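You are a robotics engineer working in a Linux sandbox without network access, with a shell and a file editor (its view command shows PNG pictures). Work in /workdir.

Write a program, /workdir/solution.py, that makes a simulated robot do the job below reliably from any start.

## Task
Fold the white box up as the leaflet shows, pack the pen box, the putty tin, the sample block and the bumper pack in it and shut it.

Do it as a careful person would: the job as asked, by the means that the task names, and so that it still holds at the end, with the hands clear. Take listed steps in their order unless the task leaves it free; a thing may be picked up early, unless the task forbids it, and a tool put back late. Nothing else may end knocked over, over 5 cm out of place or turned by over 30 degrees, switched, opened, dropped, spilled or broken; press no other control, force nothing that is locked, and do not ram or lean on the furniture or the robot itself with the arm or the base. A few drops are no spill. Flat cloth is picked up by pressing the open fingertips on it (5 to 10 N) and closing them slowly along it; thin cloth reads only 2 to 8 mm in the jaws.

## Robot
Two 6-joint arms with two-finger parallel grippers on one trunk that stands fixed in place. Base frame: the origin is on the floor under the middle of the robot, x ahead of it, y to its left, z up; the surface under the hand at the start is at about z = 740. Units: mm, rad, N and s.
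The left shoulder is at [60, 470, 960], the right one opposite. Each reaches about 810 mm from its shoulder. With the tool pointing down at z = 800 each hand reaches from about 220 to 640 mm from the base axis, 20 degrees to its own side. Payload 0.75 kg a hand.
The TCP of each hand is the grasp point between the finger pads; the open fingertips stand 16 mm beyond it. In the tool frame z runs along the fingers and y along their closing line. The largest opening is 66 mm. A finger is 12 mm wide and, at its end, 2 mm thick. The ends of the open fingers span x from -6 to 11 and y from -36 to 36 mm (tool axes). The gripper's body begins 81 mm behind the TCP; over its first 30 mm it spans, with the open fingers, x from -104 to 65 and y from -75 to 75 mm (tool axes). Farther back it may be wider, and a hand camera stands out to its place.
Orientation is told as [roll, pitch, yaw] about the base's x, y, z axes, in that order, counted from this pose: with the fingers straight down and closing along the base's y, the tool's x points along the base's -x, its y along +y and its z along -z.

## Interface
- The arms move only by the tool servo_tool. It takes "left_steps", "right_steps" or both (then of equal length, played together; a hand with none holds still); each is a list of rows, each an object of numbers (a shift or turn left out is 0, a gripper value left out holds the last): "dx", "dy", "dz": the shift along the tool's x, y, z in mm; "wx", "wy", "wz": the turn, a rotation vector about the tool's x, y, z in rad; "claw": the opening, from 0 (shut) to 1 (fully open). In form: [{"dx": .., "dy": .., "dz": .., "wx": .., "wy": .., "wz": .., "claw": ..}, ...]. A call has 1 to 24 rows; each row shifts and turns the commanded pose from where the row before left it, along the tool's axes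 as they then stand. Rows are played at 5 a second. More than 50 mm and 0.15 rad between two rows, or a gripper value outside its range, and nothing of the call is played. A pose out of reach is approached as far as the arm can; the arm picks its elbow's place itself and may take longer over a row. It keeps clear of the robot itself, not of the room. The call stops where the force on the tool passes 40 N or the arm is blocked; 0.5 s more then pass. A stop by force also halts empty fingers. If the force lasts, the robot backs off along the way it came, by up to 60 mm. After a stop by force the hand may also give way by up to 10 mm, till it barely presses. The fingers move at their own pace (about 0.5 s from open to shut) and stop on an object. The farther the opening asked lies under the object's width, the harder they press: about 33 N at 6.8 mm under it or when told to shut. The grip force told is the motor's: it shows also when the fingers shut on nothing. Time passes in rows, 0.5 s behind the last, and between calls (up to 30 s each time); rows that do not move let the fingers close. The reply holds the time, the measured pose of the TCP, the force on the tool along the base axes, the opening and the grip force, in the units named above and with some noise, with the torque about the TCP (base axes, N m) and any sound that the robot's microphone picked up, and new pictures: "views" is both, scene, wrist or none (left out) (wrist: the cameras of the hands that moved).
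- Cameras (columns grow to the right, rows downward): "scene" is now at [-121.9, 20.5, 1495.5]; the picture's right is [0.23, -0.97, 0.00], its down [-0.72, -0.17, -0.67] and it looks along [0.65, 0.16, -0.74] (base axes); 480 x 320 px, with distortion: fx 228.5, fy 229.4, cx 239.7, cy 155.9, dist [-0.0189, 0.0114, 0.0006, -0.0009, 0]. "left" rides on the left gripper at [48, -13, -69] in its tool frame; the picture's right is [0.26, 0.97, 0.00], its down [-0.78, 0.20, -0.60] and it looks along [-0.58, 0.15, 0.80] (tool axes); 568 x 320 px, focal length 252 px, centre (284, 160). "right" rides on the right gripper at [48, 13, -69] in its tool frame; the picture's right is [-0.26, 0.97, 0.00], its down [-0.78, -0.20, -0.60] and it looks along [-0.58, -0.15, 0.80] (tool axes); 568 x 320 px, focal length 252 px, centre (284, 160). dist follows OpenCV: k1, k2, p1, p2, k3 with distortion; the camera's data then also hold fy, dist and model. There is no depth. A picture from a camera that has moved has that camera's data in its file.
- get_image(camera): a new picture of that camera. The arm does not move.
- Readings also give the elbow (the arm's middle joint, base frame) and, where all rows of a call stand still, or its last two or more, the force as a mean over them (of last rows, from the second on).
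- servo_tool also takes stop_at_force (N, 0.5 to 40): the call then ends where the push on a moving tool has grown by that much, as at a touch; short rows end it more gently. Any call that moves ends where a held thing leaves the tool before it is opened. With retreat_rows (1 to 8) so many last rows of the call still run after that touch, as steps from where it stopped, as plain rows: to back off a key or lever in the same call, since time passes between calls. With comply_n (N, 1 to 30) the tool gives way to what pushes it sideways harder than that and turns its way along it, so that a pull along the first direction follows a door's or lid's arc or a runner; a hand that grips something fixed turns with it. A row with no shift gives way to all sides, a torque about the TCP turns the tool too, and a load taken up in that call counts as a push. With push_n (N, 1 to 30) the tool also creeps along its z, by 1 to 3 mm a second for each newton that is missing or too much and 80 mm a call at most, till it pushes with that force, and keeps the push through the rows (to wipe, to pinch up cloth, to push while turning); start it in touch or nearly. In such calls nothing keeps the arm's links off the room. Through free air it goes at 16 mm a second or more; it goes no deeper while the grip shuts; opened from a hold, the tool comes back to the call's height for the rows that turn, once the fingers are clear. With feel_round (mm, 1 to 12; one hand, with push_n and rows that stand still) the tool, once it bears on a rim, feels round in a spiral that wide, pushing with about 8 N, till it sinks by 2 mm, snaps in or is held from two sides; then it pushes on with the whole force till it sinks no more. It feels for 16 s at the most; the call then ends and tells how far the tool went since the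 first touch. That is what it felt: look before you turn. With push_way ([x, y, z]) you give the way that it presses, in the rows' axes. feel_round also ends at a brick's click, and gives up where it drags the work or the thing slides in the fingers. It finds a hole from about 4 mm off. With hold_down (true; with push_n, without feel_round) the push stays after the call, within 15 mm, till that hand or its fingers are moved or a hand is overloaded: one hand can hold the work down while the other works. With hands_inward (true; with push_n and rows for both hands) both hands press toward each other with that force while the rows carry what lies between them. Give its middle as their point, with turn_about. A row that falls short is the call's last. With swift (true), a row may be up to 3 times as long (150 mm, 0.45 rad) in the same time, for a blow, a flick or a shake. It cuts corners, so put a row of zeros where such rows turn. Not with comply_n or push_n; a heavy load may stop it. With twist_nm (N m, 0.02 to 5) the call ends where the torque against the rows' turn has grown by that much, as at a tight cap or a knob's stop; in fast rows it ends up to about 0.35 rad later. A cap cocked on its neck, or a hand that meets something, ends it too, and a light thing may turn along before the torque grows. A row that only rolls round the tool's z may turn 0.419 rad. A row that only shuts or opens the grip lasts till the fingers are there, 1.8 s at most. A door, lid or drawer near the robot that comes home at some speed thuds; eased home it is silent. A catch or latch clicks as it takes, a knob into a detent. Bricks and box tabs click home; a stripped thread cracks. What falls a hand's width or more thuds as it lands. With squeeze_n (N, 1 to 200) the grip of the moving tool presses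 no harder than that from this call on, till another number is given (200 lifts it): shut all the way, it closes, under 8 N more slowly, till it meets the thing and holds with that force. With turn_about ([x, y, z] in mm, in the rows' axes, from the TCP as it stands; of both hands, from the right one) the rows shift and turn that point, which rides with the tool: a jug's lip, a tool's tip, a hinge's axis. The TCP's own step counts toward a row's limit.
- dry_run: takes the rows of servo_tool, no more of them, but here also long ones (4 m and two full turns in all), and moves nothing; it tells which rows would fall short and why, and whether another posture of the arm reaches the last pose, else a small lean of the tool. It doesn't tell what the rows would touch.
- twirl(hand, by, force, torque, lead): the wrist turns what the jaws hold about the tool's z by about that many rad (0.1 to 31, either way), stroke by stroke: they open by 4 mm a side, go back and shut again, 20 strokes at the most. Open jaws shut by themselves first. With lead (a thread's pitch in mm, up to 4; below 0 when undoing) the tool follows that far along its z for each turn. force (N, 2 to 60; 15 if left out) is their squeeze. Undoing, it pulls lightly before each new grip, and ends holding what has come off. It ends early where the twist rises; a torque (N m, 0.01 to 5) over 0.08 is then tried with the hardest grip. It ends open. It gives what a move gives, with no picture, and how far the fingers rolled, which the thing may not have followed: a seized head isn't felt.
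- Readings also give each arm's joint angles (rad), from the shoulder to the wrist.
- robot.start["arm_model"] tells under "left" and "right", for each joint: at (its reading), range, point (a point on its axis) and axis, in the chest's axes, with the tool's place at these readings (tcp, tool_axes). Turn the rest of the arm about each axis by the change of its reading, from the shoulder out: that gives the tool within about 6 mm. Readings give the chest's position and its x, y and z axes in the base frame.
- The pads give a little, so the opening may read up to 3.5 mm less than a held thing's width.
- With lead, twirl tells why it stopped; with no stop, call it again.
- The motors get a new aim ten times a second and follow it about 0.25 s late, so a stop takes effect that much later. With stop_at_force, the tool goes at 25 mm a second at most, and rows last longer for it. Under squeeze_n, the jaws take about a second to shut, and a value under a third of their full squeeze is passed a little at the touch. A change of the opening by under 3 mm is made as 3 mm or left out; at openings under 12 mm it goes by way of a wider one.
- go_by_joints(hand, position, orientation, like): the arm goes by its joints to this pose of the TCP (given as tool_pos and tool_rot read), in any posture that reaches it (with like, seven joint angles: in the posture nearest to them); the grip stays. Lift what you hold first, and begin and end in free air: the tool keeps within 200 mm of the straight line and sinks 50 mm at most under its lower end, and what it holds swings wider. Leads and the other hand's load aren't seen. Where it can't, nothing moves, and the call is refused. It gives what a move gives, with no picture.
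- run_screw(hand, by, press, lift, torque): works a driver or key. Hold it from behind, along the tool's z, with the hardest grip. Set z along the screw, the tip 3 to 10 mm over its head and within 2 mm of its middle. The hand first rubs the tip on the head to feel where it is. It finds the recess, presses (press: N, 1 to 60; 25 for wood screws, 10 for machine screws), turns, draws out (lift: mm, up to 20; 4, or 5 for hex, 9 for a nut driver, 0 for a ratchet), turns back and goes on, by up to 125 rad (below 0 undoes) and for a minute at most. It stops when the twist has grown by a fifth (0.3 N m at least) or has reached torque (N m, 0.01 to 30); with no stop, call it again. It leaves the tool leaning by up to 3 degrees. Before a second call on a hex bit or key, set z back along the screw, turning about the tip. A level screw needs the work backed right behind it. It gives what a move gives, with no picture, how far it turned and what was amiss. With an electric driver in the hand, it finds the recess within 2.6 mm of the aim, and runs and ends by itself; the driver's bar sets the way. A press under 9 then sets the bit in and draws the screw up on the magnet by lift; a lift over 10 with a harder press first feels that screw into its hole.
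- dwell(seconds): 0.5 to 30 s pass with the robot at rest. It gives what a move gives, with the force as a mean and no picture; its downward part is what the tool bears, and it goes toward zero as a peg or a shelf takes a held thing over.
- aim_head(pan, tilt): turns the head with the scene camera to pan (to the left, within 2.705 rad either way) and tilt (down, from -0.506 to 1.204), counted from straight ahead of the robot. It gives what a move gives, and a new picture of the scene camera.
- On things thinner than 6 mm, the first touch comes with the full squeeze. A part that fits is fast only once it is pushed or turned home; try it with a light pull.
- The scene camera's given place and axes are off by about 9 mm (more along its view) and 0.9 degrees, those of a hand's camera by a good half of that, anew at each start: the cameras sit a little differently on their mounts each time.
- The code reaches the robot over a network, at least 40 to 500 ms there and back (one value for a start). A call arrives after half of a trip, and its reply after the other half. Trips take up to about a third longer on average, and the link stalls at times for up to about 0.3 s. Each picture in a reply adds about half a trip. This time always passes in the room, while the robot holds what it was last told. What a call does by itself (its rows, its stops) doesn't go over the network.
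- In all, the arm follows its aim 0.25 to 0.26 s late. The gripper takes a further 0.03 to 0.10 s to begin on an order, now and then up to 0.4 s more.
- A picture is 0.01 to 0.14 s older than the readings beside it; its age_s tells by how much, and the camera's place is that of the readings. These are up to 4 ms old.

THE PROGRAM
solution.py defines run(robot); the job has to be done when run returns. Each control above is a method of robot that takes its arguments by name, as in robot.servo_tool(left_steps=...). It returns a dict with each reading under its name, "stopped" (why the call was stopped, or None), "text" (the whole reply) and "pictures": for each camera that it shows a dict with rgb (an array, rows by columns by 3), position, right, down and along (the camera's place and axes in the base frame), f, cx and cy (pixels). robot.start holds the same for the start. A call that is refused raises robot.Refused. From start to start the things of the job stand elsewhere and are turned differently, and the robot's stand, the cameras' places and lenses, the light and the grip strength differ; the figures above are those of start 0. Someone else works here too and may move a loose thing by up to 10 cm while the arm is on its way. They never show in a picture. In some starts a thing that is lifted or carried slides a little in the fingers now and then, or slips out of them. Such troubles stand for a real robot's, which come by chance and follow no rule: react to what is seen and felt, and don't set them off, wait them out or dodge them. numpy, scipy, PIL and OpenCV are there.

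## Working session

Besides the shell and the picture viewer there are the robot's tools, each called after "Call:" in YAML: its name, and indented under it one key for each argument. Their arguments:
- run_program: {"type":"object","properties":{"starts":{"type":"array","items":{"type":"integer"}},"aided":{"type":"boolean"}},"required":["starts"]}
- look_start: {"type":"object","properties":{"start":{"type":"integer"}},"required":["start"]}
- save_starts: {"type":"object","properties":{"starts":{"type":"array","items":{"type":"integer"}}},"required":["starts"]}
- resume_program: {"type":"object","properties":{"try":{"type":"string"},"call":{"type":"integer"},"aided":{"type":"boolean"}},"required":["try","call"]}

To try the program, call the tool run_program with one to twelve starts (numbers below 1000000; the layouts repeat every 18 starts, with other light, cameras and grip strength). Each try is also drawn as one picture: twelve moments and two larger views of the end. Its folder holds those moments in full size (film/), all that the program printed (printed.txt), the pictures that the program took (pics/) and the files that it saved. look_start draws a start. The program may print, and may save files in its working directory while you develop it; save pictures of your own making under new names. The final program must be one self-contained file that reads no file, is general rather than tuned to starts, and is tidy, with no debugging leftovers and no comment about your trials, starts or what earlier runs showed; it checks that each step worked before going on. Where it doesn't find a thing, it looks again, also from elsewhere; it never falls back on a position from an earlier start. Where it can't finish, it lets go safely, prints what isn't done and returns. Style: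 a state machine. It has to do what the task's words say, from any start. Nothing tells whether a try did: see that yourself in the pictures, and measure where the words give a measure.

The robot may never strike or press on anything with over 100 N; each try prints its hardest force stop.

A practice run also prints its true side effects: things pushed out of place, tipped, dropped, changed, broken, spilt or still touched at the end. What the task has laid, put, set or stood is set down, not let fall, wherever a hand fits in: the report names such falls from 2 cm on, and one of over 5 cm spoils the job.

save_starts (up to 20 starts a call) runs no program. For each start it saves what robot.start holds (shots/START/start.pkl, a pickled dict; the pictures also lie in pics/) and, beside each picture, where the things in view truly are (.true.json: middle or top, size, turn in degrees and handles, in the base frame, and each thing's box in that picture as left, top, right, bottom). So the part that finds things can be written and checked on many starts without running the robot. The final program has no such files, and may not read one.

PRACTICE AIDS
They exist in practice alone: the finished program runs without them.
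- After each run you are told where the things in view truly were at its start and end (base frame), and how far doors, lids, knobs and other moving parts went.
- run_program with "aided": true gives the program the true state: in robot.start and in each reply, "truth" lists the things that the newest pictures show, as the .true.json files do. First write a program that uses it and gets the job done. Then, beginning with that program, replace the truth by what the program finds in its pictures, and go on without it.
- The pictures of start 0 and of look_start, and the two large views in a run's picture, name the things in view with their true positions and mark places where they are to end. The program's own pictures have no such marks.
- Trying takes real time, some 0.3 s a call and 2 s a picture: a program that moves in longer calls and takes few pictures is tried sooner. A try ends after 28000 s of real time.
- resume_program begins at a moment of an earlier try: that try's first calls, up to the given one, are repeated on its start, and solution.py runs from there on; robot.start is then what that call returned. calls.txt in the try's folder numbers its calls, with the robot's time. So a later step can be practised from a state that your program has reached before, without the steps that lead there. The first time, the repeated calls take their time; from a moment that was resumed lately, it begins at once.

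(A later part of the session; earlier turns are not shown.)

```bash
cd /workdir; cat src/50_planning.py src/60_job.py src/65_folds.py
```

```text
# ---------------------------------------------------------------- keeping clear

HAND_BALLS = np.array([(0, y, -93, 21) for y in (-58, -30, 0, 30, 58)] + [
    (0, 0, -130, 34), (0, 0, -170, 34), (0, 0, -200, 40), (-83, 0, -114, 31), (-48, 0, -120, 20), (52, 0, -74, 20)],
    float)
FINGER_BALLS = np.array([(3.8, 1, 11, 4), (3, 4, 2, 6.5), (2, 7, -10, 11), (1, 11, -28, 16), (0, 12, -55, 20)])
FINGERS = 2 * len(FINGER_BALLS)
DECK_FRONT, DECK_TOP = 165.0, 840.0


def arm_balls(arm, q, opening):
    """Balls that cover an arm and its load, fingers first: their middles and radii."""
    elbow, wrist, tool = links(arm.name, q)
    finger = FINGER_BALLS + (0, opening / 2, 0, 0)
    balls = np.vstack([finger, finger * (1, -1, 1, 1), HAND_BALLS] + ([arm.load.balls()] if arm.load else []))
    return np.vstack([tool(balls[:, :3]), np.linspace(wrist, elbow, 7)[1:]]), np.r_[balls[:, 3], [38.0] * 6]


class Obstacles:
    """What an arm must keep off: table, deck, leaflet, the other arm, the box and the things."""

    def __init__(self, arm, opening, other, box, leaflet, things):
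        self.arm, self.opening, self.leaflet, self.things = arm, opening, leaflet, things
        self.other = arm_balls(other, other.q, other.jaws)
        self.frames = box.frames() if box else {}

    def gaps(self, q, opening=None, folded=None):
        """Each ball's distance from the table, from the box and the things, and from all the rest."""
        middles, radii = arm_balls(self.arm, q, self.opening if opening is None else opening)
        rest = (norm(middles[:, None] - self.other[0], axis=2) - self.other[1]).min(1)
        rest = np.minimum(rest, np.maximum(middles[:, 0] - DECK_FRONT, middles[:, 2] - DECK_TOP))
        if self.leaflet:
            local = self.leaflet.back(middles)
            beside = np.maximum(abs(local[:, 1]) - 210, local[:, 2] - 320)
            rest = np.minimum(rest, np.maximum(0.15 * local[:, 2] - local[:, 0], beside))
        work = np.full(len(radii), 1e3)
        for name, placing in (folded.frames() if folded else self.frames).items():
            local = placing.back(middles)
            work = np.minimum(work, np.hypot(local[:, 2], np.minimum(inside_by(PANELS[name][3], local), 0)))
        for thing in self.things:
            work = np.minimum(work, thing.distance(middles))
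        return middles[:, 2] - TABLE - radii, work - radii, rest - radii

    def room(self, q):
        table, work, rest = self.gaps(q)
        return min(table.min() - 20, work.min(), rest.min())

    def ease(self, keys, least=0.0):
        """How well the arm can pass through these keys: 1 with room to spare, under 0 not at all."""
        worst, before = 1.0 if keys else -9.0, None
        for key in keys:
            q = posture(self.arm.name, key.pose)
            if not in_range(q) or (before is not None and abs(q - before).max() > 1.5):
                return -9.0
            table, work, rest = self.gaps(q, key.opening, key.box)
            worst = min(worst, (q[2] - 0.4) / 0.35, (q[4] - 0.12) / 0.25, (2.97 - abs(q[5])) / 0.3,
                        table[FINGERS:].min() / 20, (work[FINGERS:].min() + 3) / 15, rest.min() / 25)
            before = q
            if worst < least:
                break
        return worst

    def easiest(self, stroke, choices, least=0.0):
        """Of a stroke's options, the first that is easy, else the easiest; with its ease."""
        best = (least, None)
        for option in itertools.product(*choices):
            ease = self.ease(stroke(*option), best[0])
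            if ease > best[0] + 0.02:
                best = (ease, option)
            if ease >= 1:
                break
        return best

    def route(self, goal, start=None):
        """A clear joint path to a posture: direct if it can be, else by way of one or two others."""
        arm = self.arm
        start = arm.q if start is None else start
        ends = [(forward(arm.name, q).p, self.room(q)) for q in (start, goal)]

        def leg(a, b):
            path = arm.swing(b, a)
            for q in np.linspace(a, b, 2 * len(path) + 1)[1:]:
                place = forward(arm.name, q).p
                if self.room(q) < min([18.0] + [room - 1 + 0.15 * norm(place - p) for p, room in ends]):
                    return None
            return path

        direct = leg(start, goal)
        if direct:
            return direct
        chance = np.random.default_rng(0)
        outs, ins = [], []
        for attempt in range(300):
            scatter = min(1.0, attempt / 60)
            part = (0, 1, 0.5)[attempt % 3] if attempt < 18 else chance.uniform()
            via = (start + part * (goal - start) + scatter * chance.normal(size=6) * (0.3, 0.2, 0.3, 0.4, 0.3, 0.4)
                   - vec(0, 0.08 + 0.07 * (attempt // 3 % 6), 0, 0, 0, 0))
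            if not in_range(via):
                continue
            out, into = leg(start, via), leg(via, goal)
            if out and into:
                return out + into
            for other, rest in (ins if out else outs if into else [])[-4:]:
                link = leg(via, other) if out else leg(other, via)
                if link:
                    return out + link + rest if out else rest + link + into
            if out or into:
                (outs if out else ins).append((via, out or into))
        raise Trouble(f"no clear way for the {arm.name} arm")


def survey_postures(arm, box, obstacles):
    """Postures from which the hand's camera sees the flat blank so that its pictures tell the arm's errors."""
    chance = np.random.default_rng(1)
    points, along = box.pose()(EDGE_POINT[EDGE_FREE > 9]), EDGE_ALONG[EDGE_FREE > 9] @ box.pose().R.T
    mount, known, chosen = camera_mount(arm.name), np.eye(14), []

    def camera(q, errors):
        return forward(arm.name, q + arm.offsets(q, errors)) @ mount @ nudge(errors[8:])

    def information(q):
        eye = camera(q, np.zeros(14))
        local = eye.back(points)
        u, v = (local[:, :2] / np.maximum(local[:, 2:], 1)).T
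        seen = (abs(u) < 1.0) & (abs(v) < 0.55) & ((v < -0.25) | (abs(u) < 0.25))
        if seen.sum() < 50:
            return np.zeros((14, 14))
        normals = unit(np.cross(local[seen], along[seen] @ eye.R))
        J = np.hstack([normals, np.cross(local[seen], normals)]) * 250 / norm(local[seen], axis=1)[:, None]
        steps = [eye.inverse() @ camera(q, errors) for errors in np.diag(ARM_ERRORS)]
        K = np.array([np.r_[step.p, step.R[2, 1], step.R[0, 2], step.R[1, 0]] for step in steps]).T
        doubt = np.linalg.inv(0.3 * J.T @ J + 1e-6 * np.eye(6)) + np.diag([0.3] * 3 + [4e-6] * 3)
        return K.T @ np.linalg.solve(doubt, K)

    for roll in (0, 52, 97, 137, 23, -52, -97, -137):
        candidates = []
        for _ in range(1500):
            place = box.pose()(chance.uniform((-170, -260, 65), (140, 380, 170)))
            R = leaning(arm.name, place, *chance.uniform((-17, -34, roll - 17), (46, 34, roll + 17)))
            q = posture(arm.name, Pose(place, R))
            if in_range(q) and q[4] > 0.35 and abs(q[3]) < 1.3 and q[2] > 0.5 and obstacles.room(q) > 30:
                candidates.append((q, information(q)))
                if len(candidates) == 50:
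                    break
        if candidates:
            q, gained = max(candidates, key=lambda c: np.linalg.slogdet(known + c[1])[1])
            known = known + gained
            chosen.append(q)
    return chosen


def viewpoint(arm, spot, obstacles, distance, avoid=()):
    """The nearest posture from which the hand's camera looks down on a spot, past the other arm."""
    mount, ray, found = camera_mount(arm.name), unit(vec(0, -0.17, 1)), []
    middles, radii = obstacles.other
    for out, sideways, roll in itertools.product((-20, -8, 4, 16), (-20, 0, 20), range(-135, 136, 45)):
        R = leaning(arm.name, spot, out, sideways, roll)
        way = R @ mount.R @ ray
        q = posture(arm.name, Pose(spot - distance * way - R @ mount.p, R))
        if way[2] < -0.7 and in_range(q) and q[2] > 0.5 and q[4] > 0.3:
            nearest = spot - way * np.clip((spot - middles) @ way, 0, distance)[:, None]
            sight = (norm(middles - nearest, axis=1) - radii).min()
            alike = sum(max(0.0, 1.5 - norm(q - other)) for other in avoid)
            found.append((norm((q - arm.q) * (2, 2, 1, 0.5, 0.5, 0.4)) + max(0.0, 70 - sight) / 25 + 3 * alike, q))
    for _, q in sorted(found, key=lambda pair: pair[0]):
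        if obstacles.room(q) > 25:
            return q
    if distance > 380:
        raise Trouble(f"the {arm.name} hand has no place to look from")
    return viewpoint(arm, spot, obstacles, distance + 50, avoid)


# ---------------------------------------------------------------- the workplace

class Job:
    """The robot, what it knows of the table, and the moves that all steps share."""

    def __init__(self, robot):
        self.rig = Rig(robot)
        self.arms = list(self.rig.arms.values())
        self.head_errors = np.zeros(6)
        self.box = self.leaflet = self.station = None
        self.things = {}

    def hands(self):
        """The arm at the box's front and the arm at its lid."""
        return self.arms[::-self.box.side]

    def other(self, arm):
        return self.arms[arm is self.arms[0]]

    def obstacles(self, arm, opening=JAW):
        return Obstacles(arm, opening, self.other(arm), self.box, self.leaflet, list(self.things.values()))

    def view(self, arm=None):
        name = arm.name if arm else "scene"
        return View(self.rig.call("get_image", camera=name)["pictures"][name], arm, self.head_errors, self.arms)

    def travel(self, arm, q, opening=JAW):
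        """Go to a posture through free air."""
        self.release(arm)
        for _ in range(3):
            self.rig.play(arm, [(via, SLACK, opening) for via in self.obstacles(arm, opening).route(q) + [q]])
            if norm(arm.lag()) < 7 and norm(rotvec(arm.pose().R.T @ arm.aim().R)) < rad(2):
                return
            self.rig.anchor(arm, arm.read_pose())
        raise Trouble(f"the {arm.name} hand doesn't get to where it is sent")

    def rest(self, arm):
        if norm(arm.aim().p - REST[arm.name].p) > 1:
            self.travel(arm, posture(arm.name, REST[arm.name]))

    def best(self, arm, stroke, *choices):
        _, option = self.obstacles(arm).easiest(stroke, choices)
        require(option, f"the {arm.name} hand has no room")
        return option

    def plan(self, arm, stroke, *choices):
        return list(stroke(*self.best(arm, stroke, *choices)))

    def approach(self, arm, key, way=25 * UP):
        self.travel(arm, posture(arm.name, key.pose.shifted(way)), key.opening)
        self.rig.follow(arm, key.but(push=SLACK))

    def leave(self, arm, by=45 * UP):
        arm.holding = None
        self.rig.follow(arm, arm.key(push=SLACK), arm.key().shifted(by), step=12)

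    def release(self, arm):
        if arm.holding:
            self.leave(arm, 75 * UP)

    def look(self, *creases, arm=None, at=(0, 0, 20)):
        """Measure where the box is and how far these creases are folded. An arm that is given goes to look."""
        if arm:
            self.release(arm)
            self.travel(arm, viewpoint(arm, self.box.pose()(at), self.obstacles(arm), 270))
        self.box = track([self.view(each) for each in [None] + self.arms], self.box, creases)[1]
        return self.box.angles

    def find_blank(self):
        view = self.view()
        blank = find_blank(view)
        require(blank, "the flat box is not to be seen")
        self.box = track([view], blank, ())[1]

    def floor(self, spot):
        return TABLE + 3 * bool((abs(self.box.pose().back(spot)[:2]) < 92).all())

    def nearer(self, spot):
        return min(self.arms, key=lambda arm: norm(spot - SHOULDER[arm.name]))

    def peer(self, arm, spot, distance, avoid=()):
        self.rest(self.other(arm))
        self.travel(arm, viewpoint(arm, spot, self.obstacles(arm), distance, avoid))
        return self.view(arm)

    def find_things(self, *names):
        """Find things with the scene camera; what it doesn't show, the hands look for."""
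        def views():
            yield self.view()
            for spot in [self.box.pose().p] + [vec(x, y, TABLE) for y in (450, 250, -250, -450) for x in (330, 540)]:
                yield self.peer(self.nearer(spot), spot, 330)

        for view in views():
            found = {name: find_thing(view, name, TABLE) for name in names}
            self.things.update({name: thing for name, thing in found.items() if thing})
            names = [name for name in names if not found[name]]
            if not names:
                return
        raise Trouble(f"the {names[0]} is not to be seen")

    def look_at(self, arm, name):
        """See a thing from close by, from one place after another."""
        tried = []
        for distance in (220, 280, 250, 330):
            spot = self.things[name].pose.p
            view = self.peer(arm, spot, distance, tried)
            tried.append(arm.q)
            thing = find_thing(view, name, self.floor(spot), TABLE_TOP[norm(TABLE_TOP - spot, axis=1) < 150])
            if thing:
                self.things[name] = thing
                return thing
        raise Trouble(f"the {name} is not where it was seen")


REST = {hand: Pose((300, 480 * side, 1000), DOWNWARD) for hand, side in SIDE.items()}


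def require(condition, complaint):
    if not condition:
        raise Trouble(complaint)


# ---------------------------------------------------------------- strokes on the card

LEANS = (20, -20, 28, -28, 10, -10, 36, -36, 43, -43)
UPRIGHT_FIRST = (0, 10, -10) + LEANS[:4] + LEANS[6:]
FLIPS = (1, -1)
OUTER, BOTH, INNER = 1, 0, -1
WALL, SPAN, GRIP = 49.5, 183.0, 18.0    # a wall's height, the base's width, how deep the jaws take a panel
SIDES = ("near side", "far side")
FRONT_EARS = ("near front ear", "far front ear")
BACK_EARS = ("near back ear", "far back ear")
WINGS = ("near wing", "far wing")


class Across:
    """Keys with the jaws across a crease. The tool leans along the crease; flip tells which finger is the outer."""

    def __init__(self, crease, along, lean, flip):
        self.crease, self.along, self.flip = crease, along, flip
        self.upright = frame(vec(0, np.sin(rad(lean)), -np.cos(rad(lean))), vec(-flip, 0, 0))

    def key(self, finger, spot, tilt, opening=JAW, standing=False, **more):
        """A fingertip at a spot of the crease's cross-section, with the hand tilted outward."""
        R = self.crease.R @ rot_y(-rad(tilt)) @ self.upright
        side = finger * self.flip
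        tip = low_corner(R, opening, side) if standing else fingertip(opening, side)
        return tip_at(self.crease((spot[0], self.along, spot[1])), R, tip, opening, **more)


def section(*panels, off=0.0):
    """In a crease's cross-section, the end of a row of panels, each given by its bend and its width."""
    angle, spot = 0.0, np.zeros(2)
    for bend, width in panels:
        angle += rad(bend)
        spot = spot + width * vec(-np.cos(angle), np.sin(angle))
    return spot + off * vec(np.sin(angle), np.cos(angle))


def under(edge, tilt, depth):
    """Where the outer fingertip is when an edge lies so far up its pad, or as far up as the table allows."""
    way = vec(np.sin(rad(tilt + 5)), -np.cos(rad(tilt + 5)))
    return edge + way * np.clip((edge[1] - 1.5) / -way[1], 0, depth)


def hold(job, arm, spot, swings=(20, 35, 0, -20), leans=(38, 30, 20, 45, 10)):
    """Press the base to the table with both fingertips."""
    if arm.holding != spot:
        point = job.box.pose()((*spot, 1.5))

        def stroke(swing, lean):
            R = leaning(arm.name, point, lean, swing=swing)
            return [tip_at(point + height * UP, R, low_corner(R), JAW) for height in (0, 60)]

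        job.approach(arm, job.plan(arm, stroke, swings, leans)[0], 60 * UP)
        job.rig.follow(arm, arm.key(push=-20 * UP))
        arm.holding = spot
    job.rig.press(arm, 27)


def grip_wall(job, arm, name, along, leans, depth=17):
    """Take a standing wall between the jaws from above. Returns the key of the grip."""
    angle = job.box.angles[name]

    def stroke(lean, flip):
        key = Across(job.box.crease(name), along, lean, flip).key(BOTH, section((angle, WALL - depth)), 90 - angle, 30)
        return [key, key.drawn(45)]

    key, above = job.plan(arm, stroke, leans, FLIPS)
    job.approach(arm, key, above.pose.p - key.pose.p)
    pinch(job, arm, name)
    return key


def pinch(job, arm, name):
    job.rig.grip(arm, 0.0)
    require(1.0 < arm.opening() < 9.0, f"the {name} is not in the jaws")


def prying(across, width, box):
    """The keys that press a fingertip into a flat panel's edge, lift it by friction, and let it go again."""
    def key(angle, gap=0, force=(0, 0, 0)):
        return across.key(OUTER, section((angle, width + gap), off=-1.2), 8, standing=True, box=box,
                          push=across.crease.R @ rot_y(rad(angle)) @ force)

    return [key(0, 8), *(key(angle, force=(7, 0, 0.7)) for angle in (0, 2, 6, 12, 18, 24, 30, 36)), key(24, 20)]


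def pry(job, arm, keys):
    """Bend a crease so far that its panel stays a little off the table. It has to be quick, since the tip creeps."""
    rig, inward = job.rig, unit(keys[1].push * (1, 1, 0))
    job.approach(arm, keys[0].shifted(UP), 18 * UP)
    rig.follow(arm, keys[0].but(push=-6 * UP))
    edge = keys[1].shifted((arm.pose().p - keys[0].pose.p) * UP)
    rig.follow(arm, edge.but(push=9 * inward - 6 * UP), edge.but(push=7 * inward - 8 * UP))
    rig.follow(arm, *(key.shifted(arm.pose().p - keys[1].pose.p) for key in keys[1:]), step=30)


def fold_ear(job, arm, name, peak):
    """Sweep an ear round its crease with the shut fingers."""
    pivot, now = PANELS[name][1], job.box.angles[name]
    way = np.sign(peak - now)
    spot = vec(np.sign(pivot[0]) * 120, np.sign(pivot[1]) * 130, -9 * way)
    frames = [job.box.folded({name: angle}).frames()[name] for angle in np.linspace(now - 22 * way, peak, 12)]
    rise = 45 * np.sign(pivot[0]) * frames[0].R[:, 0]

    def stroke(slant):
        R = leaning(arm.name, frames[0](spot), *slant)
        return [tip_at(placing(spot), R, opening=0.0, push=way * placing.R[:, 2]) for placing in frames]

    slants = sorted(itertools.product((-10, 0, 10, 20, 30), (0, -15, 15)),
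                    key=lambda slant: stroke(slant)[0].pose.R[:, 2] @ rise)
    keys = job.plan(arm, stroke, slants)
    job.approach(arm, keys[0], rise)
    job.rig.follow(arm, *keys[1:], step=14)
    job.rig.wait(5)
    job.rig.follow(arm, *(key.but(push=SLACK) for key in [*keys[-3:-8:-2], keys[-7].shifted(rise)]), step=16)


def twist(job, arm, name, peak):
    """Take a wing or the flap between the jaws while the lid stands off the table, and turn it round its crease."""
    crease, s = job.box.crease(name), np.sign(PANELS[name][1][0])

    def stroke(flip, slant):
        keys = []
        for angle in np.linspace(job.box.angles[name], peak, 8):
            across = rad(np.interp(angle, (0, 90), (slant, 25)) if s else 90 - slant)
            panel = crease @ Pose(R=rot_y(rad(angle)))
            R = panel.R @ frame(vec(np.sin(across), (s or 1) * np.cos(across), 0), flip * UP)
            keys.append(tip_at(panel((-27 if s else -23, -s * 53, 0)), R, opening=0.0))
        return keys

    keys = job.plan(arm, stroke, FLIPS, (25, 15, 8) if s else UPRIGHT_FIRST)
    job.approach(arm, keys[0].but(opening=40), -45 * keys[0].pose.R[:, 2])
    pinch(job, arm, name)
    job.rig.follow(arm, *keys[1:], step=18)
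    job.rig.wait(2)
    job.rig.follow(arm, *keys[-2:-5:-1], step=18)
    job.rig.grip(arm, 14)
    job.rig.follow(arm, arm.key().drawn(45), step=25)
    job.box.angles[name] = 0.55 * peak


def press_over(job, arm, name, peak):
    """Stand one finger on the lid, with the lid on the table, and draw a wing down toward it with the other."""
    s, angles = np.sign(PANELS[name][1][0]), job.box.angles
    wide = -40 * np.cos(rad(angles[name])) - 12
    spans = [(vec(wide, 4), vec(wide + JAW, 4), down) for down in (0, 0.33, 0.66)] + [(vec(-21, 0), vec(45, 0), 1)]
    spans += [(section((angle, 28), off=-1.5) - (0, 1.5), vec(45, 0), 1) for angle in np.linspace(70, peak, 8)]

    def stroke(lean, flip):
        keys = []
        for outer, inner, down in spans:
            box = job.box.folded({crease: angles[crease] * (1 - down) for crease in ("back", "lid")})
            tilt = -deg(np.arctan2(outer[1] - inner[1], inner[0] - outer[0]))
            key = Across(box.crease(name), -25 * s, lean * s, flip).key(
                INNER, inner + (2, 1.5), tilt, min(norm(outer - inner), JAW), standing=True, box=box)
            keys.append(key.but(opening=key.opening - 2) if tilt else key)
        return keys

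    keys = job.plan(arm, stroke, (25, 35, 42), FLIPS)
    job.approach(arm, keys[0], -55 * keys[0].pose.R[:, 2])
    job.rig.follow(arm, *keys[1:4], keys[3].but(push=-18 * UP), step=12)
    for key in keys[4:]:
        job.rig.follow(arm, key.but(push=7 * job.box.crease(name).R[:, 0] - 18 * UP), step=12)
    job.rig.wait(5)
    job.rig.follow(arm, keys[-2].but(push=-10 * UP), *keys[-3:5:-1], keys[5].but(push=SLACK), step=20)
    job.leave(arm, 75 * UP)
    job.box.angles.update({name: 88, "back": 2, "lid": 2})


def sweep_lid(job, arm, back, lid):
    """Get a tilted finger under the lid's end and raise it till back wall and lid stand at these angles."""
    crease, start = job.box.crease("back"), job.box.angles
    end = "flap" if start["flap"] < 20 else "lid"

    def stroke(lean, flip):
        keys = []
        for part in np.linspace(0, 1, 9) ** 1.3:
            box = job.box.folded({name: start[name] + part * (angle - start[name])
                                  for name, angle in (("back", back), ("lid", lid))})
            edge = crease.back(box.frames()[end]((0, PANELS[end][3][:, 1].max() + 1, -1.5)))[::2]
            tilt = np.interp(box.angles["back"] + box.angles["lid"], (30, 100), (43, 6))
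            keys.append(Across(crease, 0, lean, flip).key(OUTER, under(edge, tilt, 18), tilt, box=box))
        return [keys[0].shifted((-30 if end == "flap" else -55) * crease.R[:, 0])] + keys

    keys = job.plan(arm, stroke, UPRIGHT_FIRST, FLIPS)
    job.approach(arm, keys[0])
    job.rig.work(arm, *keys[1:], most=2.5)
    job.rig.wait(6)
    away = keys[5].shifted(-30 * crease.R[:, 0])
    job.rig.follow(arm, keys[8].but(push=SLACK), *keys[7:4:-1], away, away.shifted(70 * UP), step=16)
    job.box.angles.update(back=0.4 * back, lid=0.4 * lid)
```

```bash
cd /workdir; cat src/70_states.py
```

```text
# ---------------------------------------------------------------- states: folding

FRONT_HOLD, BACK_HOLD = (0, -38), (-5, 62)


def hold_front(job):
    hold(job, job.hands()[0], FRONT_HOLD, (45, 35), (30,))


def pinning(box, along, tilt, lean, flip):
    """The keys that set the shut fingers on the flat far side."""
    key = Across(box.crease("far side"), -along, lean, flip).key(BOTH, (-18, 1.5), tilt, 0.0, standing=True, box=box)
    return [key, key.shifted(50 * UP)]


def tipping(box, station, along, tilt, lean, flip):
    """The keys that pry the blank up about the far crease, scoop up its near edge and grip it,
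    and turn the near side up while they take the box to its station."""
    def far_crease(box):
        return Across(box.crease("near side") @ Pose((SPAN, 0, 0)), along, lean, flip)

    across, width, lift = far_crease(box), SPAN + WALL, 44.0
    yield from prying(across, width, box)
    yield across.key(OUTER, (-width - 14, 1.5), tilt, box=box)
    for angle, tilt in np.linspace((4, tilt), (lift, 40), 6):
        yield across.key(OUTER, under(section((angle, width), off=-1.5), tilt, GRIP), tilt, box=box)
    yield across.key(BOTH, section((lift, width - GRIP)), 42, 0.0, box=box)
    for part, base, side in ((0.3, 32, 30), (0.6, 20, 58), (0.85, 9, 80), (1, 2, 94), (1, 0.7, 108), (1, 0.7, 123),
                             (1, 0.7, 75)):
        moved = box.moved(box.place + part * (station - box.place))
        yield far_crease(moved).key(BOTH, section((base, SPAN), (side, WALL - GRIP)), 90 - base - side, 0.0, box=moved)


PINNING = (0, -10), LEANS[2:], FLIPS
TIPPING = (36, 28), UPRIGHT_FIRST[:-2], FLIPS


def first_place(box):
    """A place near the blank's, and turned as it is, at which both hands can work on it."""
    x, _, yaw = box.place
    return vec(np.clip(x, np.interp(abs(deg(yaw)), (5, 18), (442, 415)), 470), np.clip(2.5 * deg(yaw), -35, 30), yaw)


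def bring_blank(job):
    """Drag the flat blank with the fingertips to where it can be lifted."""
    rig, (_, arm) = job.rig, job.hands()
    for _ in range(5):
        shift = first_place(job.box) - job.box.place
        if abs(shift[0]) < 10 and abs(shift[1]) < 25:
            return raise_near_side

        def stroke(y, lean):
            point = job.box.pose()((0, y, 1.5))
            R = leaning(arm.name, point, lean)
            return [tip_at(point + by, R, low_corner(R), JAW) for by in (SLACK, shift)]

        start, end = job.plan(arm, stroke, (60, 120, 190), (10, 20, 30))
        job.approach(arm, start)
        rig.follow(arm, start.but(push=-12 * UP))
        rig.follow(arm, start.but(push=6 * unit(shift) - 14 * UP), end, step=6)
        rig.follow(arm, Key(arm.pose(), push=SLACK))
        job.leave(arm)
        job.box = job.box.moved(job.box.place + shift)
        job.rest(arm)
        job.find_blank()
    raise Trouble("the blank doesn't slide")


def raise_near_side(job):
    """With the far side pinned, pry the blank up and grip its near side; turn that up and set the box in place."""
    rig, best = job.rig, (0.0, None, None)
    for pin, along in itertools.product(job.hands(), (0, 30, -30, 60, -60)):
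        pinned = functools.partial(pinning, job.box, along)
        tipped = functools.partial(tipping, job.box, job.station, along)
        ease, _ = job.obstacles(pin).easiest(pinned, PINNING)
        if ease > best[0] + 0.1:
            ease = min(ease, job.obstacles(job.other(pin)).easiest(tipped, TIPPING, best[0])[0])
        if ease > best[0] + 0.1:
            best = (ease, pin, along)
    _, pin, along = best
    require(pin, "there is no room to lift the blank")
    arm = job.other(pin)
    job.approach(pin, job.plan(pin, functools.partial(pinning, job.box, along), *PINNING)[0])
    rig.follow(pin, pin.key(push=-20 * UP))
    rig.press(pin, 23)
    pin.holding = "far side"
    job.look(arm=arm, at=(-80, along, 0))
    keys = job.plan(arm, functools.partial(tipping, job.box, job.station, along), *TIPPING)
    pry(job, arm, keys[:10])
    keys = keys[10:]
    rig.follow(arm, keys[0].shifted(20 * UP), keys[0], step=12)
    rig.follow(arm, keys[1])
    rig.follow(arm, *keys[2:7], step=10)
    rig.follow(arm, keys[7], step=5, squeeze_n=200)
    pinch(job, arm, "near side")
    rig.wait(2)
    job.box.angles.update({"base": 44, "far side": 44})
    job.rest(pin)
    rig.follow(arm, *keys[8:-1], step=12)
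    rig.wait(7)
    rig.follow(arm, keys[-4], keys[-1], step=14)
    rig.grip(arm, 30)
    rig.follow(arm, arm.key().drawn(50), step=25)
    job.box = job.box.moved(job.station).folded({"base": 0, "near side": 68, "far side": 20})
    angles = job.look(*SIDES, arm=arm)
    job.rest(arm)
    require(angles["near side"] > 50, "the near side doesn't stand")
    return raise_far_side


def raise_far_side(job):
    """Hook a finger behind the far side, which now stands a little off the table, and fold it well over."""
    rig, (arm, holder) = job.rig, job.hands()
    hold(job, holder, BACK_HOLD)
    start = job.look("far side", arm=arm, at=(70, -60, 10))["far side"]
    crease = job.box.crease("far side")

    def stroke(tilt, lean, flip):
        across = Across(crease, 35, lean, flip)
        keys = []
        for angle in np.linspace(start, 119, 10):
            tip = under(section((angle, WALL), off=-1.5), min(tilt, 85 - angle), 17)
            push = crease.R @ rot_y(rad(angle)) @ (3 * max(np.cos(rad(angle)), 0), 0, 3.5)
            keys.append(across.key(OUTER, tip, min(tilt, 105 - angle), standing=True, push=push))
        return [keys[0].shifted(-14 * crease.R[:, 0])] + keys

    keys = job.plan(arm, stroke, (15, 8, 0), (-28, -36, -43), FLIPS)
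    job.approach(arm, keys[0])
    rig.follow(arm, *keys[1:])
    rig.wait(7)
    away = keys[-6].shifted(crease.R @ (-8, 0, 35))
    rig.follow(arm, *(key.but(push=SLACK) for key in (keys[-3], keys[-6], away)), step=12)
    job.box.angles["far side"] = 68
    angles = job.look(*SIDES, arm=arm, at=(0, -100, 20))
    require(angles["far side"] > 50, "the far side doesn't stand")
    return fold_front_ears


def fold_front_ears(job):
    arm, holder = job.hands()
    hold(job, holder, BACK_HOLD)
    for name in FRONT_EARS:
        if job.box.angles[name] < 55:
            fold_ear(job, arm, name, 125)
            job.box.angles[name] = 72
    angles = job.look(*SIDES, *FRONT_EARS, arm=arm, at=(0, -90, 20))
    require(all(angles[name] > 55 for name in FRONT_EARS), "a front ear is not folded in")
    return crease_rim


def crease_rim(job):
    """Lift the blank so that a finger gets under its front end; then grip the rim and bend its crease."""
    rig, (arm, helper) = job.rig, job.hands()

    def stroke(lean, flip):
        across = Across(job.box.crease("front"), 0, lean, flip)
        keys = [across.key(OUTER, (u, -1.2), 45, standing=True) for u in (-121, -91)]
        keys += [across.key(OUTER, section((front, 49.1), (8, beyond), off=off), 45)
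                 for front, beyond, off in ((15, 37, -6), (25, 20, -6), (32, 1.5, -2))]
        keys.append(across.key(BOTH, section((32, 49.1), (8, 1.5)), 45, 0.0))
        return keys + [across.key(BOTH, section((front, 49.1), (rim, 1.5)), 85 - front - rim, 0.0) for front, rim in (
            (26, 30), (20, 50), (14, 70), (10, 90), (8, 105), (8, 114), (12, 85), (18, 60))]

    job.rest(arm)
    gripped = grip_wall(job, helper, "near side", -30, LEANS, 16)
    rig.follow(helper, helper.key().shifted(42 * UP))
    option = job.best(arm, stroke, UPRIGHT_FIRST, FLIPS)
    keys = stroke(*option)
    job.approach(arm, keys[0].shifted(3 * UP))
    rig.follow(arm, keys[1].shifted(3 * UP), keys[1].but(push=-10 * UP))
    rig.follow(helper, gripped.but(opening=None).shifted(15 * UP))
    rig.grip(helper, 30)
    rig.follow(helper, helper.key().drawn(45), step=12)
    job.look()
    hold(job, helper, BACK_HOLD)
    job.look()
    keys = stroke(*option)
    rig.follow(arm, arm.key(push=1.5 * (job.box.crease("front").R[:, 0] + UP)).shifted(8 * UP), *keys[2:5], step=10)
    rig.work(arm, keys[4], most=8)
    rig.follow(arm, keys[5], step=4.5, squeeze_n=200)
    pinch(job, arm, "rim")
    rig.work(arm, *keys[6:12], most=4)
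    rig.wait(7)
    rig.work(arm, *keys[12:], most=2)
    rig.follow(arm, arm.key(opening=20, push=SLACK), arm.key(), arm.key(), arm.key().drawn(65), step=25)
    job.box.angles.update(front=15, rim=63)
    angles = job.look(*SIDES, "front", "rim", "inner", arm=arm, at=(0, -110, 20))
    require(angles["rim"] + angles["inner"] > 40, "the rim is not creased")
    return roll_front


def roll_front(job):
    """Stand the front wall up against the ears, push the sides upright, and roll the inner wall over the ears."""
    rig, (arm, helper) = job.rig, job.hands()

    def clamping(lean, flip):
        across = Across(job.box.crease("near side"), 60, lean, flip)
        return [across.key(INNER, (28, 1.5), -8, opening, standing=True) for opening in (JAW, 26)]

    def raising(flip):
        crease, keys = job.box.crease("front"), []
        start = job.box.angles["front"]
        for angle in [start - 3] + [angle for angle in (25, 40, 55, 68, 78, 85, 89) if angle > min(start, 50)]:
            tilt = np.interp(angle, (40, 90), (35, -6))
            across = Across(crease, 30, np.interp(tilt, (-6, 10, 35), (-22, -10, -8)), flip)
            keys.append(across.key(OUTER, under(section((angle, 50), off=-1.5), tilt, 12), tilt))
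        beside = keys[0].shifted(-22 * crease.R[:, 0])
        return [beside.shifted(crease.R @ (-10, 0, 38)), beside] + keys + [across.key(OUTER, (-2, 9), -6)]

    def poking(points):
        return lambda *slant: [tip_at(point, leaning(helper.name, points[0], *slant), opening=0.0) for point in points]

    astride, clamped = job.plan(helper, clamping, (-36, -28, -43, -20), FLIPS)
    job.approach(helper, astride, 60 * UP)
    rig.follow(helper, astride.but(push=-22 * UP), squeeze_n=200)
    rig.press(helper, 27)
    job.look()
    flip, = job.best(arm, raising, FLIPS)
    keys, crease = raising(flip), job.box.crease("front")
    job.approach(arm, keys[0], 35 * UP)
    rig.follow(arm, keys[1], step=20)
    rig.work(arm, *keys[2:-5], most=6)
    rig.follow(helper, clamped.but(push=helper.push - 2 * UP), step=3)
    rig.press(helper, 28)
    rig.work(arm, *keys[-5:-1], most=6)
    rig.follow(arm, keys[-1], keys[-1].but(push=arm.push * (1, 1, 0) - 22 * UP))
    rig.follow(arm, arm.key(opening=56, push=crease.R[:, 0] - 24 * UP), *[arm.key()] * 3, squeeze_n=10)
    rig.press(arm, 27)
    rig.follow(helper, helper.key(push=-4 * UP), astride.shifted(2 * UP).but(push=SLACK), step=3)
    job.leave(helper, 65 * UP)
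    job.box.angles.update({"near side": 88, "near front ear": 90, "far front ear": 105, "front": 90, "rim": 55})
    job.look()

    for name, along in ("far side", -60), ("near side", 60):
        keys = job.plan(helper, poking([job.box.crease(name)((u, along, 36)) for u in (-42, -28, -20, -14, -9, -5, -5)]),
                        (20, 30, 10, 40), (0, 15, -15, 30, -30), (0, 45, -45, 90))
        job.approach(helper, keys[0], 30 * UP)
        rig.work(helper, *keys[1:], most=4)
        rig.wait(3)
        rig.follow(helper, keys[2].but(push=SLACK), keys[2].shifted(35 * UP), step=5)
        job.box.angles.update({name: 88, "far front ear": 90})

    roof = [job.box.folded({"rim": min(bend, 95), "inner": max(bend - 95, 0)}).frames()["inner"]((60, -182.3, -4))
            for bend in (48, 65, 85, 105, 125, 140, 152, 162)]
    keys = job.plan(helper, poking(roof), (45, 50, 40), (-20, -10, -30, 0), (-60, -45, -80, 0, 100, 130))
    job.approach(helper, keys[0], 20 * UP)
    rig.work(helper, *keys[1:], most=7)

    def closing(opening):
        across = Across(job.box.crease("front"), 30, -22, flip)
        return across.key(INNER, (opening - 1.5, 1.5), -np.interp(opening, (10, 64), (0, 6)), opening, standing=True)

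    off = job.box.pose().R @ ((arm.aim().p - closing(64).pose.p) @ job.box.pose().R * (1, 0, 1))
    for openings in ((58, 52, 46, 40), (34, 28, 24, 20)):
        with contextlib.suppress(Slipped):    # the wall may snap ahead of the finger
            rig.follow(arm, *(closing(gap).shifted(off).but(push=-18 * UP) for gap in openings), squeeze_n=200)
    job.leave(helper, crease.R @ (25, 0, 45))
    for opening in (16, 12.5, 6, 0):
        with contextlib.suppress(Slipped):
            rig.follow(arm, closing(max(opening, 9.7)).shifted(off).but(opening=opening, push=-10 * UP))
    rig.wait(1)
    rolled = 6.5 < arm.opening() < 13
    rig.follow(arm, arm.key(opening=33, push=SLACK), arm.key(), arm.key())
    job.leave(arm, 60 * UP)
    require(rolled, "the inner wall is not rolled over the ears")
    job.box.angles.update(rim=80, inner=99)
    return lock_front


def lock_front(job):
    """Pinch the double wall and stroke it down, so that its tabs find their slots; press the rim till they click."""
    rig, (arm, helper) = job.rig, job.hands()
    job.look(*SIDES, arm=helper, at=(0, 0, 20))

    def pinching(lean, flip):
        return [Across(job.box.crease("front"), 0, lean, flip).key(BOTH, (3.3, 21), 0, 36)]

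    def pressing(lean, flip):
        R = job.box.pose().R @ frame(vec(np.sin(rad(lean)), 0, -np.cos(rad(lean))), vec(flip, 0, 0))
        return [tip_at(job.box.pose()((0, -89, 56)), R, opening=0.0)]

    job.rest(helper)
    job.approach(arm, *job.plan(arm, pinching, (-10, -20, 0), FLIPS), 45 * UP)
    rig.grip(arm, 0.0, 14)
    rig.wait(1)
    with contextlib.suppress(Slipped):
        rig.follow(arm, arm.key(push=-16 * UP).shifted(-2 * UP))
    rig.grip(arm, 30)
    job.leave(arm, 50 * UP)
    key, = job.plan(arm, pressing, (10, 20, 0), FLIPS)
    job.approach(arm, key, 15 * UP)
    rig.follow(arm, *(key.but(push=-force * UP).shifted(-4 * UP) for force in (6, 12, 18, 24)))
    rig.press(arm, 27)
    job.leave(arm, 40 * UP)
    job.box.angles.update(front=89.4, rim=87.4, inner=92)
    angles = job.look(*SIDES, arm=helper, at=(0, 0, 20))
    require(rig.clicks, "the tabs haven't clicked home")
    require(all(angles[name] > 82 for name in SIDES), "the front wall doesn't hold the sides")
    return fold_back_ears


def fold_back_ears(job):
    _, arm = job.hands()
    job.rest(arm)
    hold_front(job)
    job.look(arm=arm, at=(0, 110, 20))
    for name in BACK_EARS:
        if job.box.angles[name] < 86:
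            fold_ear(job, arm, name, 162)
            job.box.angles[name] = 94
    angles = job.look(*BACK_EARS, arm=arm, at=(0, 110, 20))
    require(all(angles[name] > 86 for name in BACK_EARS), "a back ear is not folded in")
    return raise_back


def raise_back(job):
    """Pry the lid's end off the table, then swing lid and back wall up."""
    rig, (_, arm) = job.rig, job.hands()
    hold_front(job)
    angles = job.look("back", "lid", "flap", arm=arm, at=(0, 300, 10))
    if angles["back"] + angles["lid"] < 4:
        pry(job, arm, job.plan(arm, lambda *option: prying(Across(job.box.crease("lid"), 0, *option), 223.2, job.box),
                               UPRIGHT_FIRST, FLIPS))
        job.box.angles.update(lid=5)
        angles = job.look("back", "lid", "flap", arm=arm, at=(0, 300, 10))
        require(angles["back"] + angles["lid"] > 2.5, "the lid doesn't come off the table")
    sweep_lid(job, arm, 62, 44)
    angles = job.look("back", "lid", "flap", *WINGS, arm=arm, at=(0, 200, 80))
    require(angles["back"] + angles["lid"] > 30, "the back wall doesn't come up")
    return crease_wings


def crease_wings(job):
    _, arm = job.hands()
    hold_front(job)
    for name, peak in ("near wing", 112), ("far wing", 112), ("flap", 112):
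        if job.box.angles[name] < 35:
            twist(job, arm, name, peak)
            angles = job.look("back", "lid", name, arm=arm, at=(0, 200, 80))
            require(angles[name] > 35, f"the {name} is not creased")
    return fold_wings


def fold_wings(job):
    _, arm = job.hands()
    hold_front(job)
    for name in WINGS:
        if job.box.angles[name] < 84:
            press_over(job, arm, name, 160)
            angles = job.look("back", "lid", name, arm=arm, at=(0, 220, 20))
            require(angles[name] > 84, f"the {name} doesn't stay folded in")
    if job.box.angles["back"] < 12:
        sweep_lid(job, arm, 65, 30)
        angles = job.look("back", "lid", "flap", arm=arm, at=(0, 200, 60))
        require(angles["back"] > 12, "the back wall doesn't come up")
    return pack


def on_outside(box, name, beyond, R, side=0):
    """The key that lays a fingertip, or both, on the outer face of the lid or the flap, so far beyond its crease."""
    face = box.frames()[name]
    spot = face(PANELS[name][1] + (0, beyond, -1.5))
    return tip_at(spot, R, low_corner(R, JAW, side, -face.R[:, 2]), JAW, box=box)


def stand_lid(job):
    """With the box held by its near side, push the back wall upright and bend the lid's crease."""
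    rig, (holder, arm) = job.rig, job.hands()
    grip_wall(job, holder, "near side", -45, (45, 36), 18)
    angles = job.look("back", "lid", "flap", arm=arm, at=(0, 180, 60))
    R = job.box.pose().R @ frame(vec(0, -np.sin(rad(55)), -np.cos(rad(55))), vec(1, 0, 0))
    way = [(angles["back"] - 8, angles["lid"], 160), (50, 25, 160), (68, 34, 150), (78, 36, 110), (86, 38, 70), (90, 42, 55)]
    way += [(75, 35, 55), (60, 25, 55), (40, 18, 55)]
    keys = [on_outside(job.box.folded({"back": back, "lid": lid}), "lid", beyond, R) for back, lid, beyond in way]
    job.approach(arm, keys[0], -30 * R[:, 2])
    rig.work(arm, *keys[1:6], most=3)
    rig.wait(7)
    rig.follow(arm, *(key.but(push=SLACK) for key in keys[6:]))
    rig.follow(arm, arm.key().drawn(30), step=20)
    rig.grip(holder, 20)
    rig.follow(holder, holder.key().drawn(70), step=25)
    job.box.angles.update(back=45, lid=18)
    angles = job.look("back", "lid", "flap", arm=holder, at=(0, 0, 30))
    require(angles["back"] > 28, "the lid doesn't stand up")
    return shut_lid


def shut_lid(job):
    """One hand swings the lid down with a finger on it and one on the back wall; the other tucks the flap in."""
    rig, (tucker, arm) = job.rig, job.hands()

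    def on_rim(y, z, **more):
        R = job.box.pose().R @ frame(vec(0, np.sin(rad(35)), -np.cos(rad(35))), vec(-1, 0, 0))
        return tip_at(job.box.pose()((0, y, z)), R, low_corner(R), JAW, **more)

    def tucking(flip):
        """One fingertip is on the lid; the other is before the flap and reaches so far in under its crease."""
        keys = []
        for lid, reach in [(job.box.angles["lid"] - 6, -30), (70, -28), *((70, reach) for reach in range(-18, 19, 6)),
                           (72, 18), (75, 16), (78, 14), (81, 12), (81, -4), (81, -24), (89.8, -24)]:
            crease = job.box.folded({"lid": lid}).crease("flap")
            R = crease.R @ frame(vec(23.5, 0, 37), vec(flip, 0, 0))
            keys.append(tip_at(crease((reach + 18.5, 0, 10.3)), R, opening=44))
        return keys

    def behind(back, lid, beyond, tilt):
        R = job.box.crease("back").R @ rot_y(-rad(tilt)) @ frame(-UP, vec(-1, 0, 0))
        return on_outside(job.box.folded({"back": back, "lid": lid}), "lid", beyond, R, INNER)

    def cornered(lid):
        below, bend = np.interp(lid, (50, 70), (16, 12)), rad(lid)
        beyond = np.sqrt(64 ** 2 - (below * np.sin(bend)) ** 2) - below * np.cos(bend) - 3 * np.tan(bend / 2) + 1
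        return behind(90, lid, beyond, deg(np.arctan2(below + beyond * np.cos(bend), beyond * np.sin(bend))))

    job.approach(tucker, on_rim(-93, 50.5))
    rig.follow(tucker, tucker.key(push=-12 * UP))
    angles = job.box.angles
    job.approach(arm, behind(angles["back"] - 10, angles["lid"] - 5, 75, 52), 30 * job.box.pose().R[:, 1])
    rig.work(arm, behind(75, 30, 70, 52), behind(86, 40, 60, 52), cornered(52), cornered(60), most=3)
    rig.follow(tucker, on_rim(-93, 54, push=SLACK), on_rim(-150, 80))
    rig.work(arm, cornered(65), cornered(69), most=3)
    job.box.angles.update(back=90, lid=64)
    job.look("lid", "flap")
    keys = job.plan(tucker, tucking, FLIPS)
    job.approach(tucker, keys[0], -20 * keys[0].pose.R[:, 2])
    rig.follow(tucker, keys[1], step=5)
    rig.work(tucker, *keys[2:-3], most=9)
    rig.follow(tucker, keys[-3].but(push=SLACK), keys[-2], step=5)
    job.box.angles.update(lid=81, flap=93)
    angles = job.look("back", "lid", "flap")
    require(angles["flap"] > 83, "the flap is not behind the front wall")
    rig.follow(tucker, keys[-1], step=5)
    rig.follow(arm, Key(arm.pose(), push=SLACK), Key(arm.pose()).drawn(50))
    rig.wait(8)
    job.leave(tucker)
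    job.box.angles.update(lid=90, flap=90)
    return inspect


def inspect(job):
    """With the hands clear, see that the lid stays down."""
    for arm in job.arms:
        job.rest(arm)
    job.rig.wait(10)
    angles = job.look("lid", "flap", arm=job.hands()[0], at=(0, -70, 40))
    job.rest(job.hands()[0])
    require(angles["lid"] > 86, "the lid doesn't stay shut")
    return None
```

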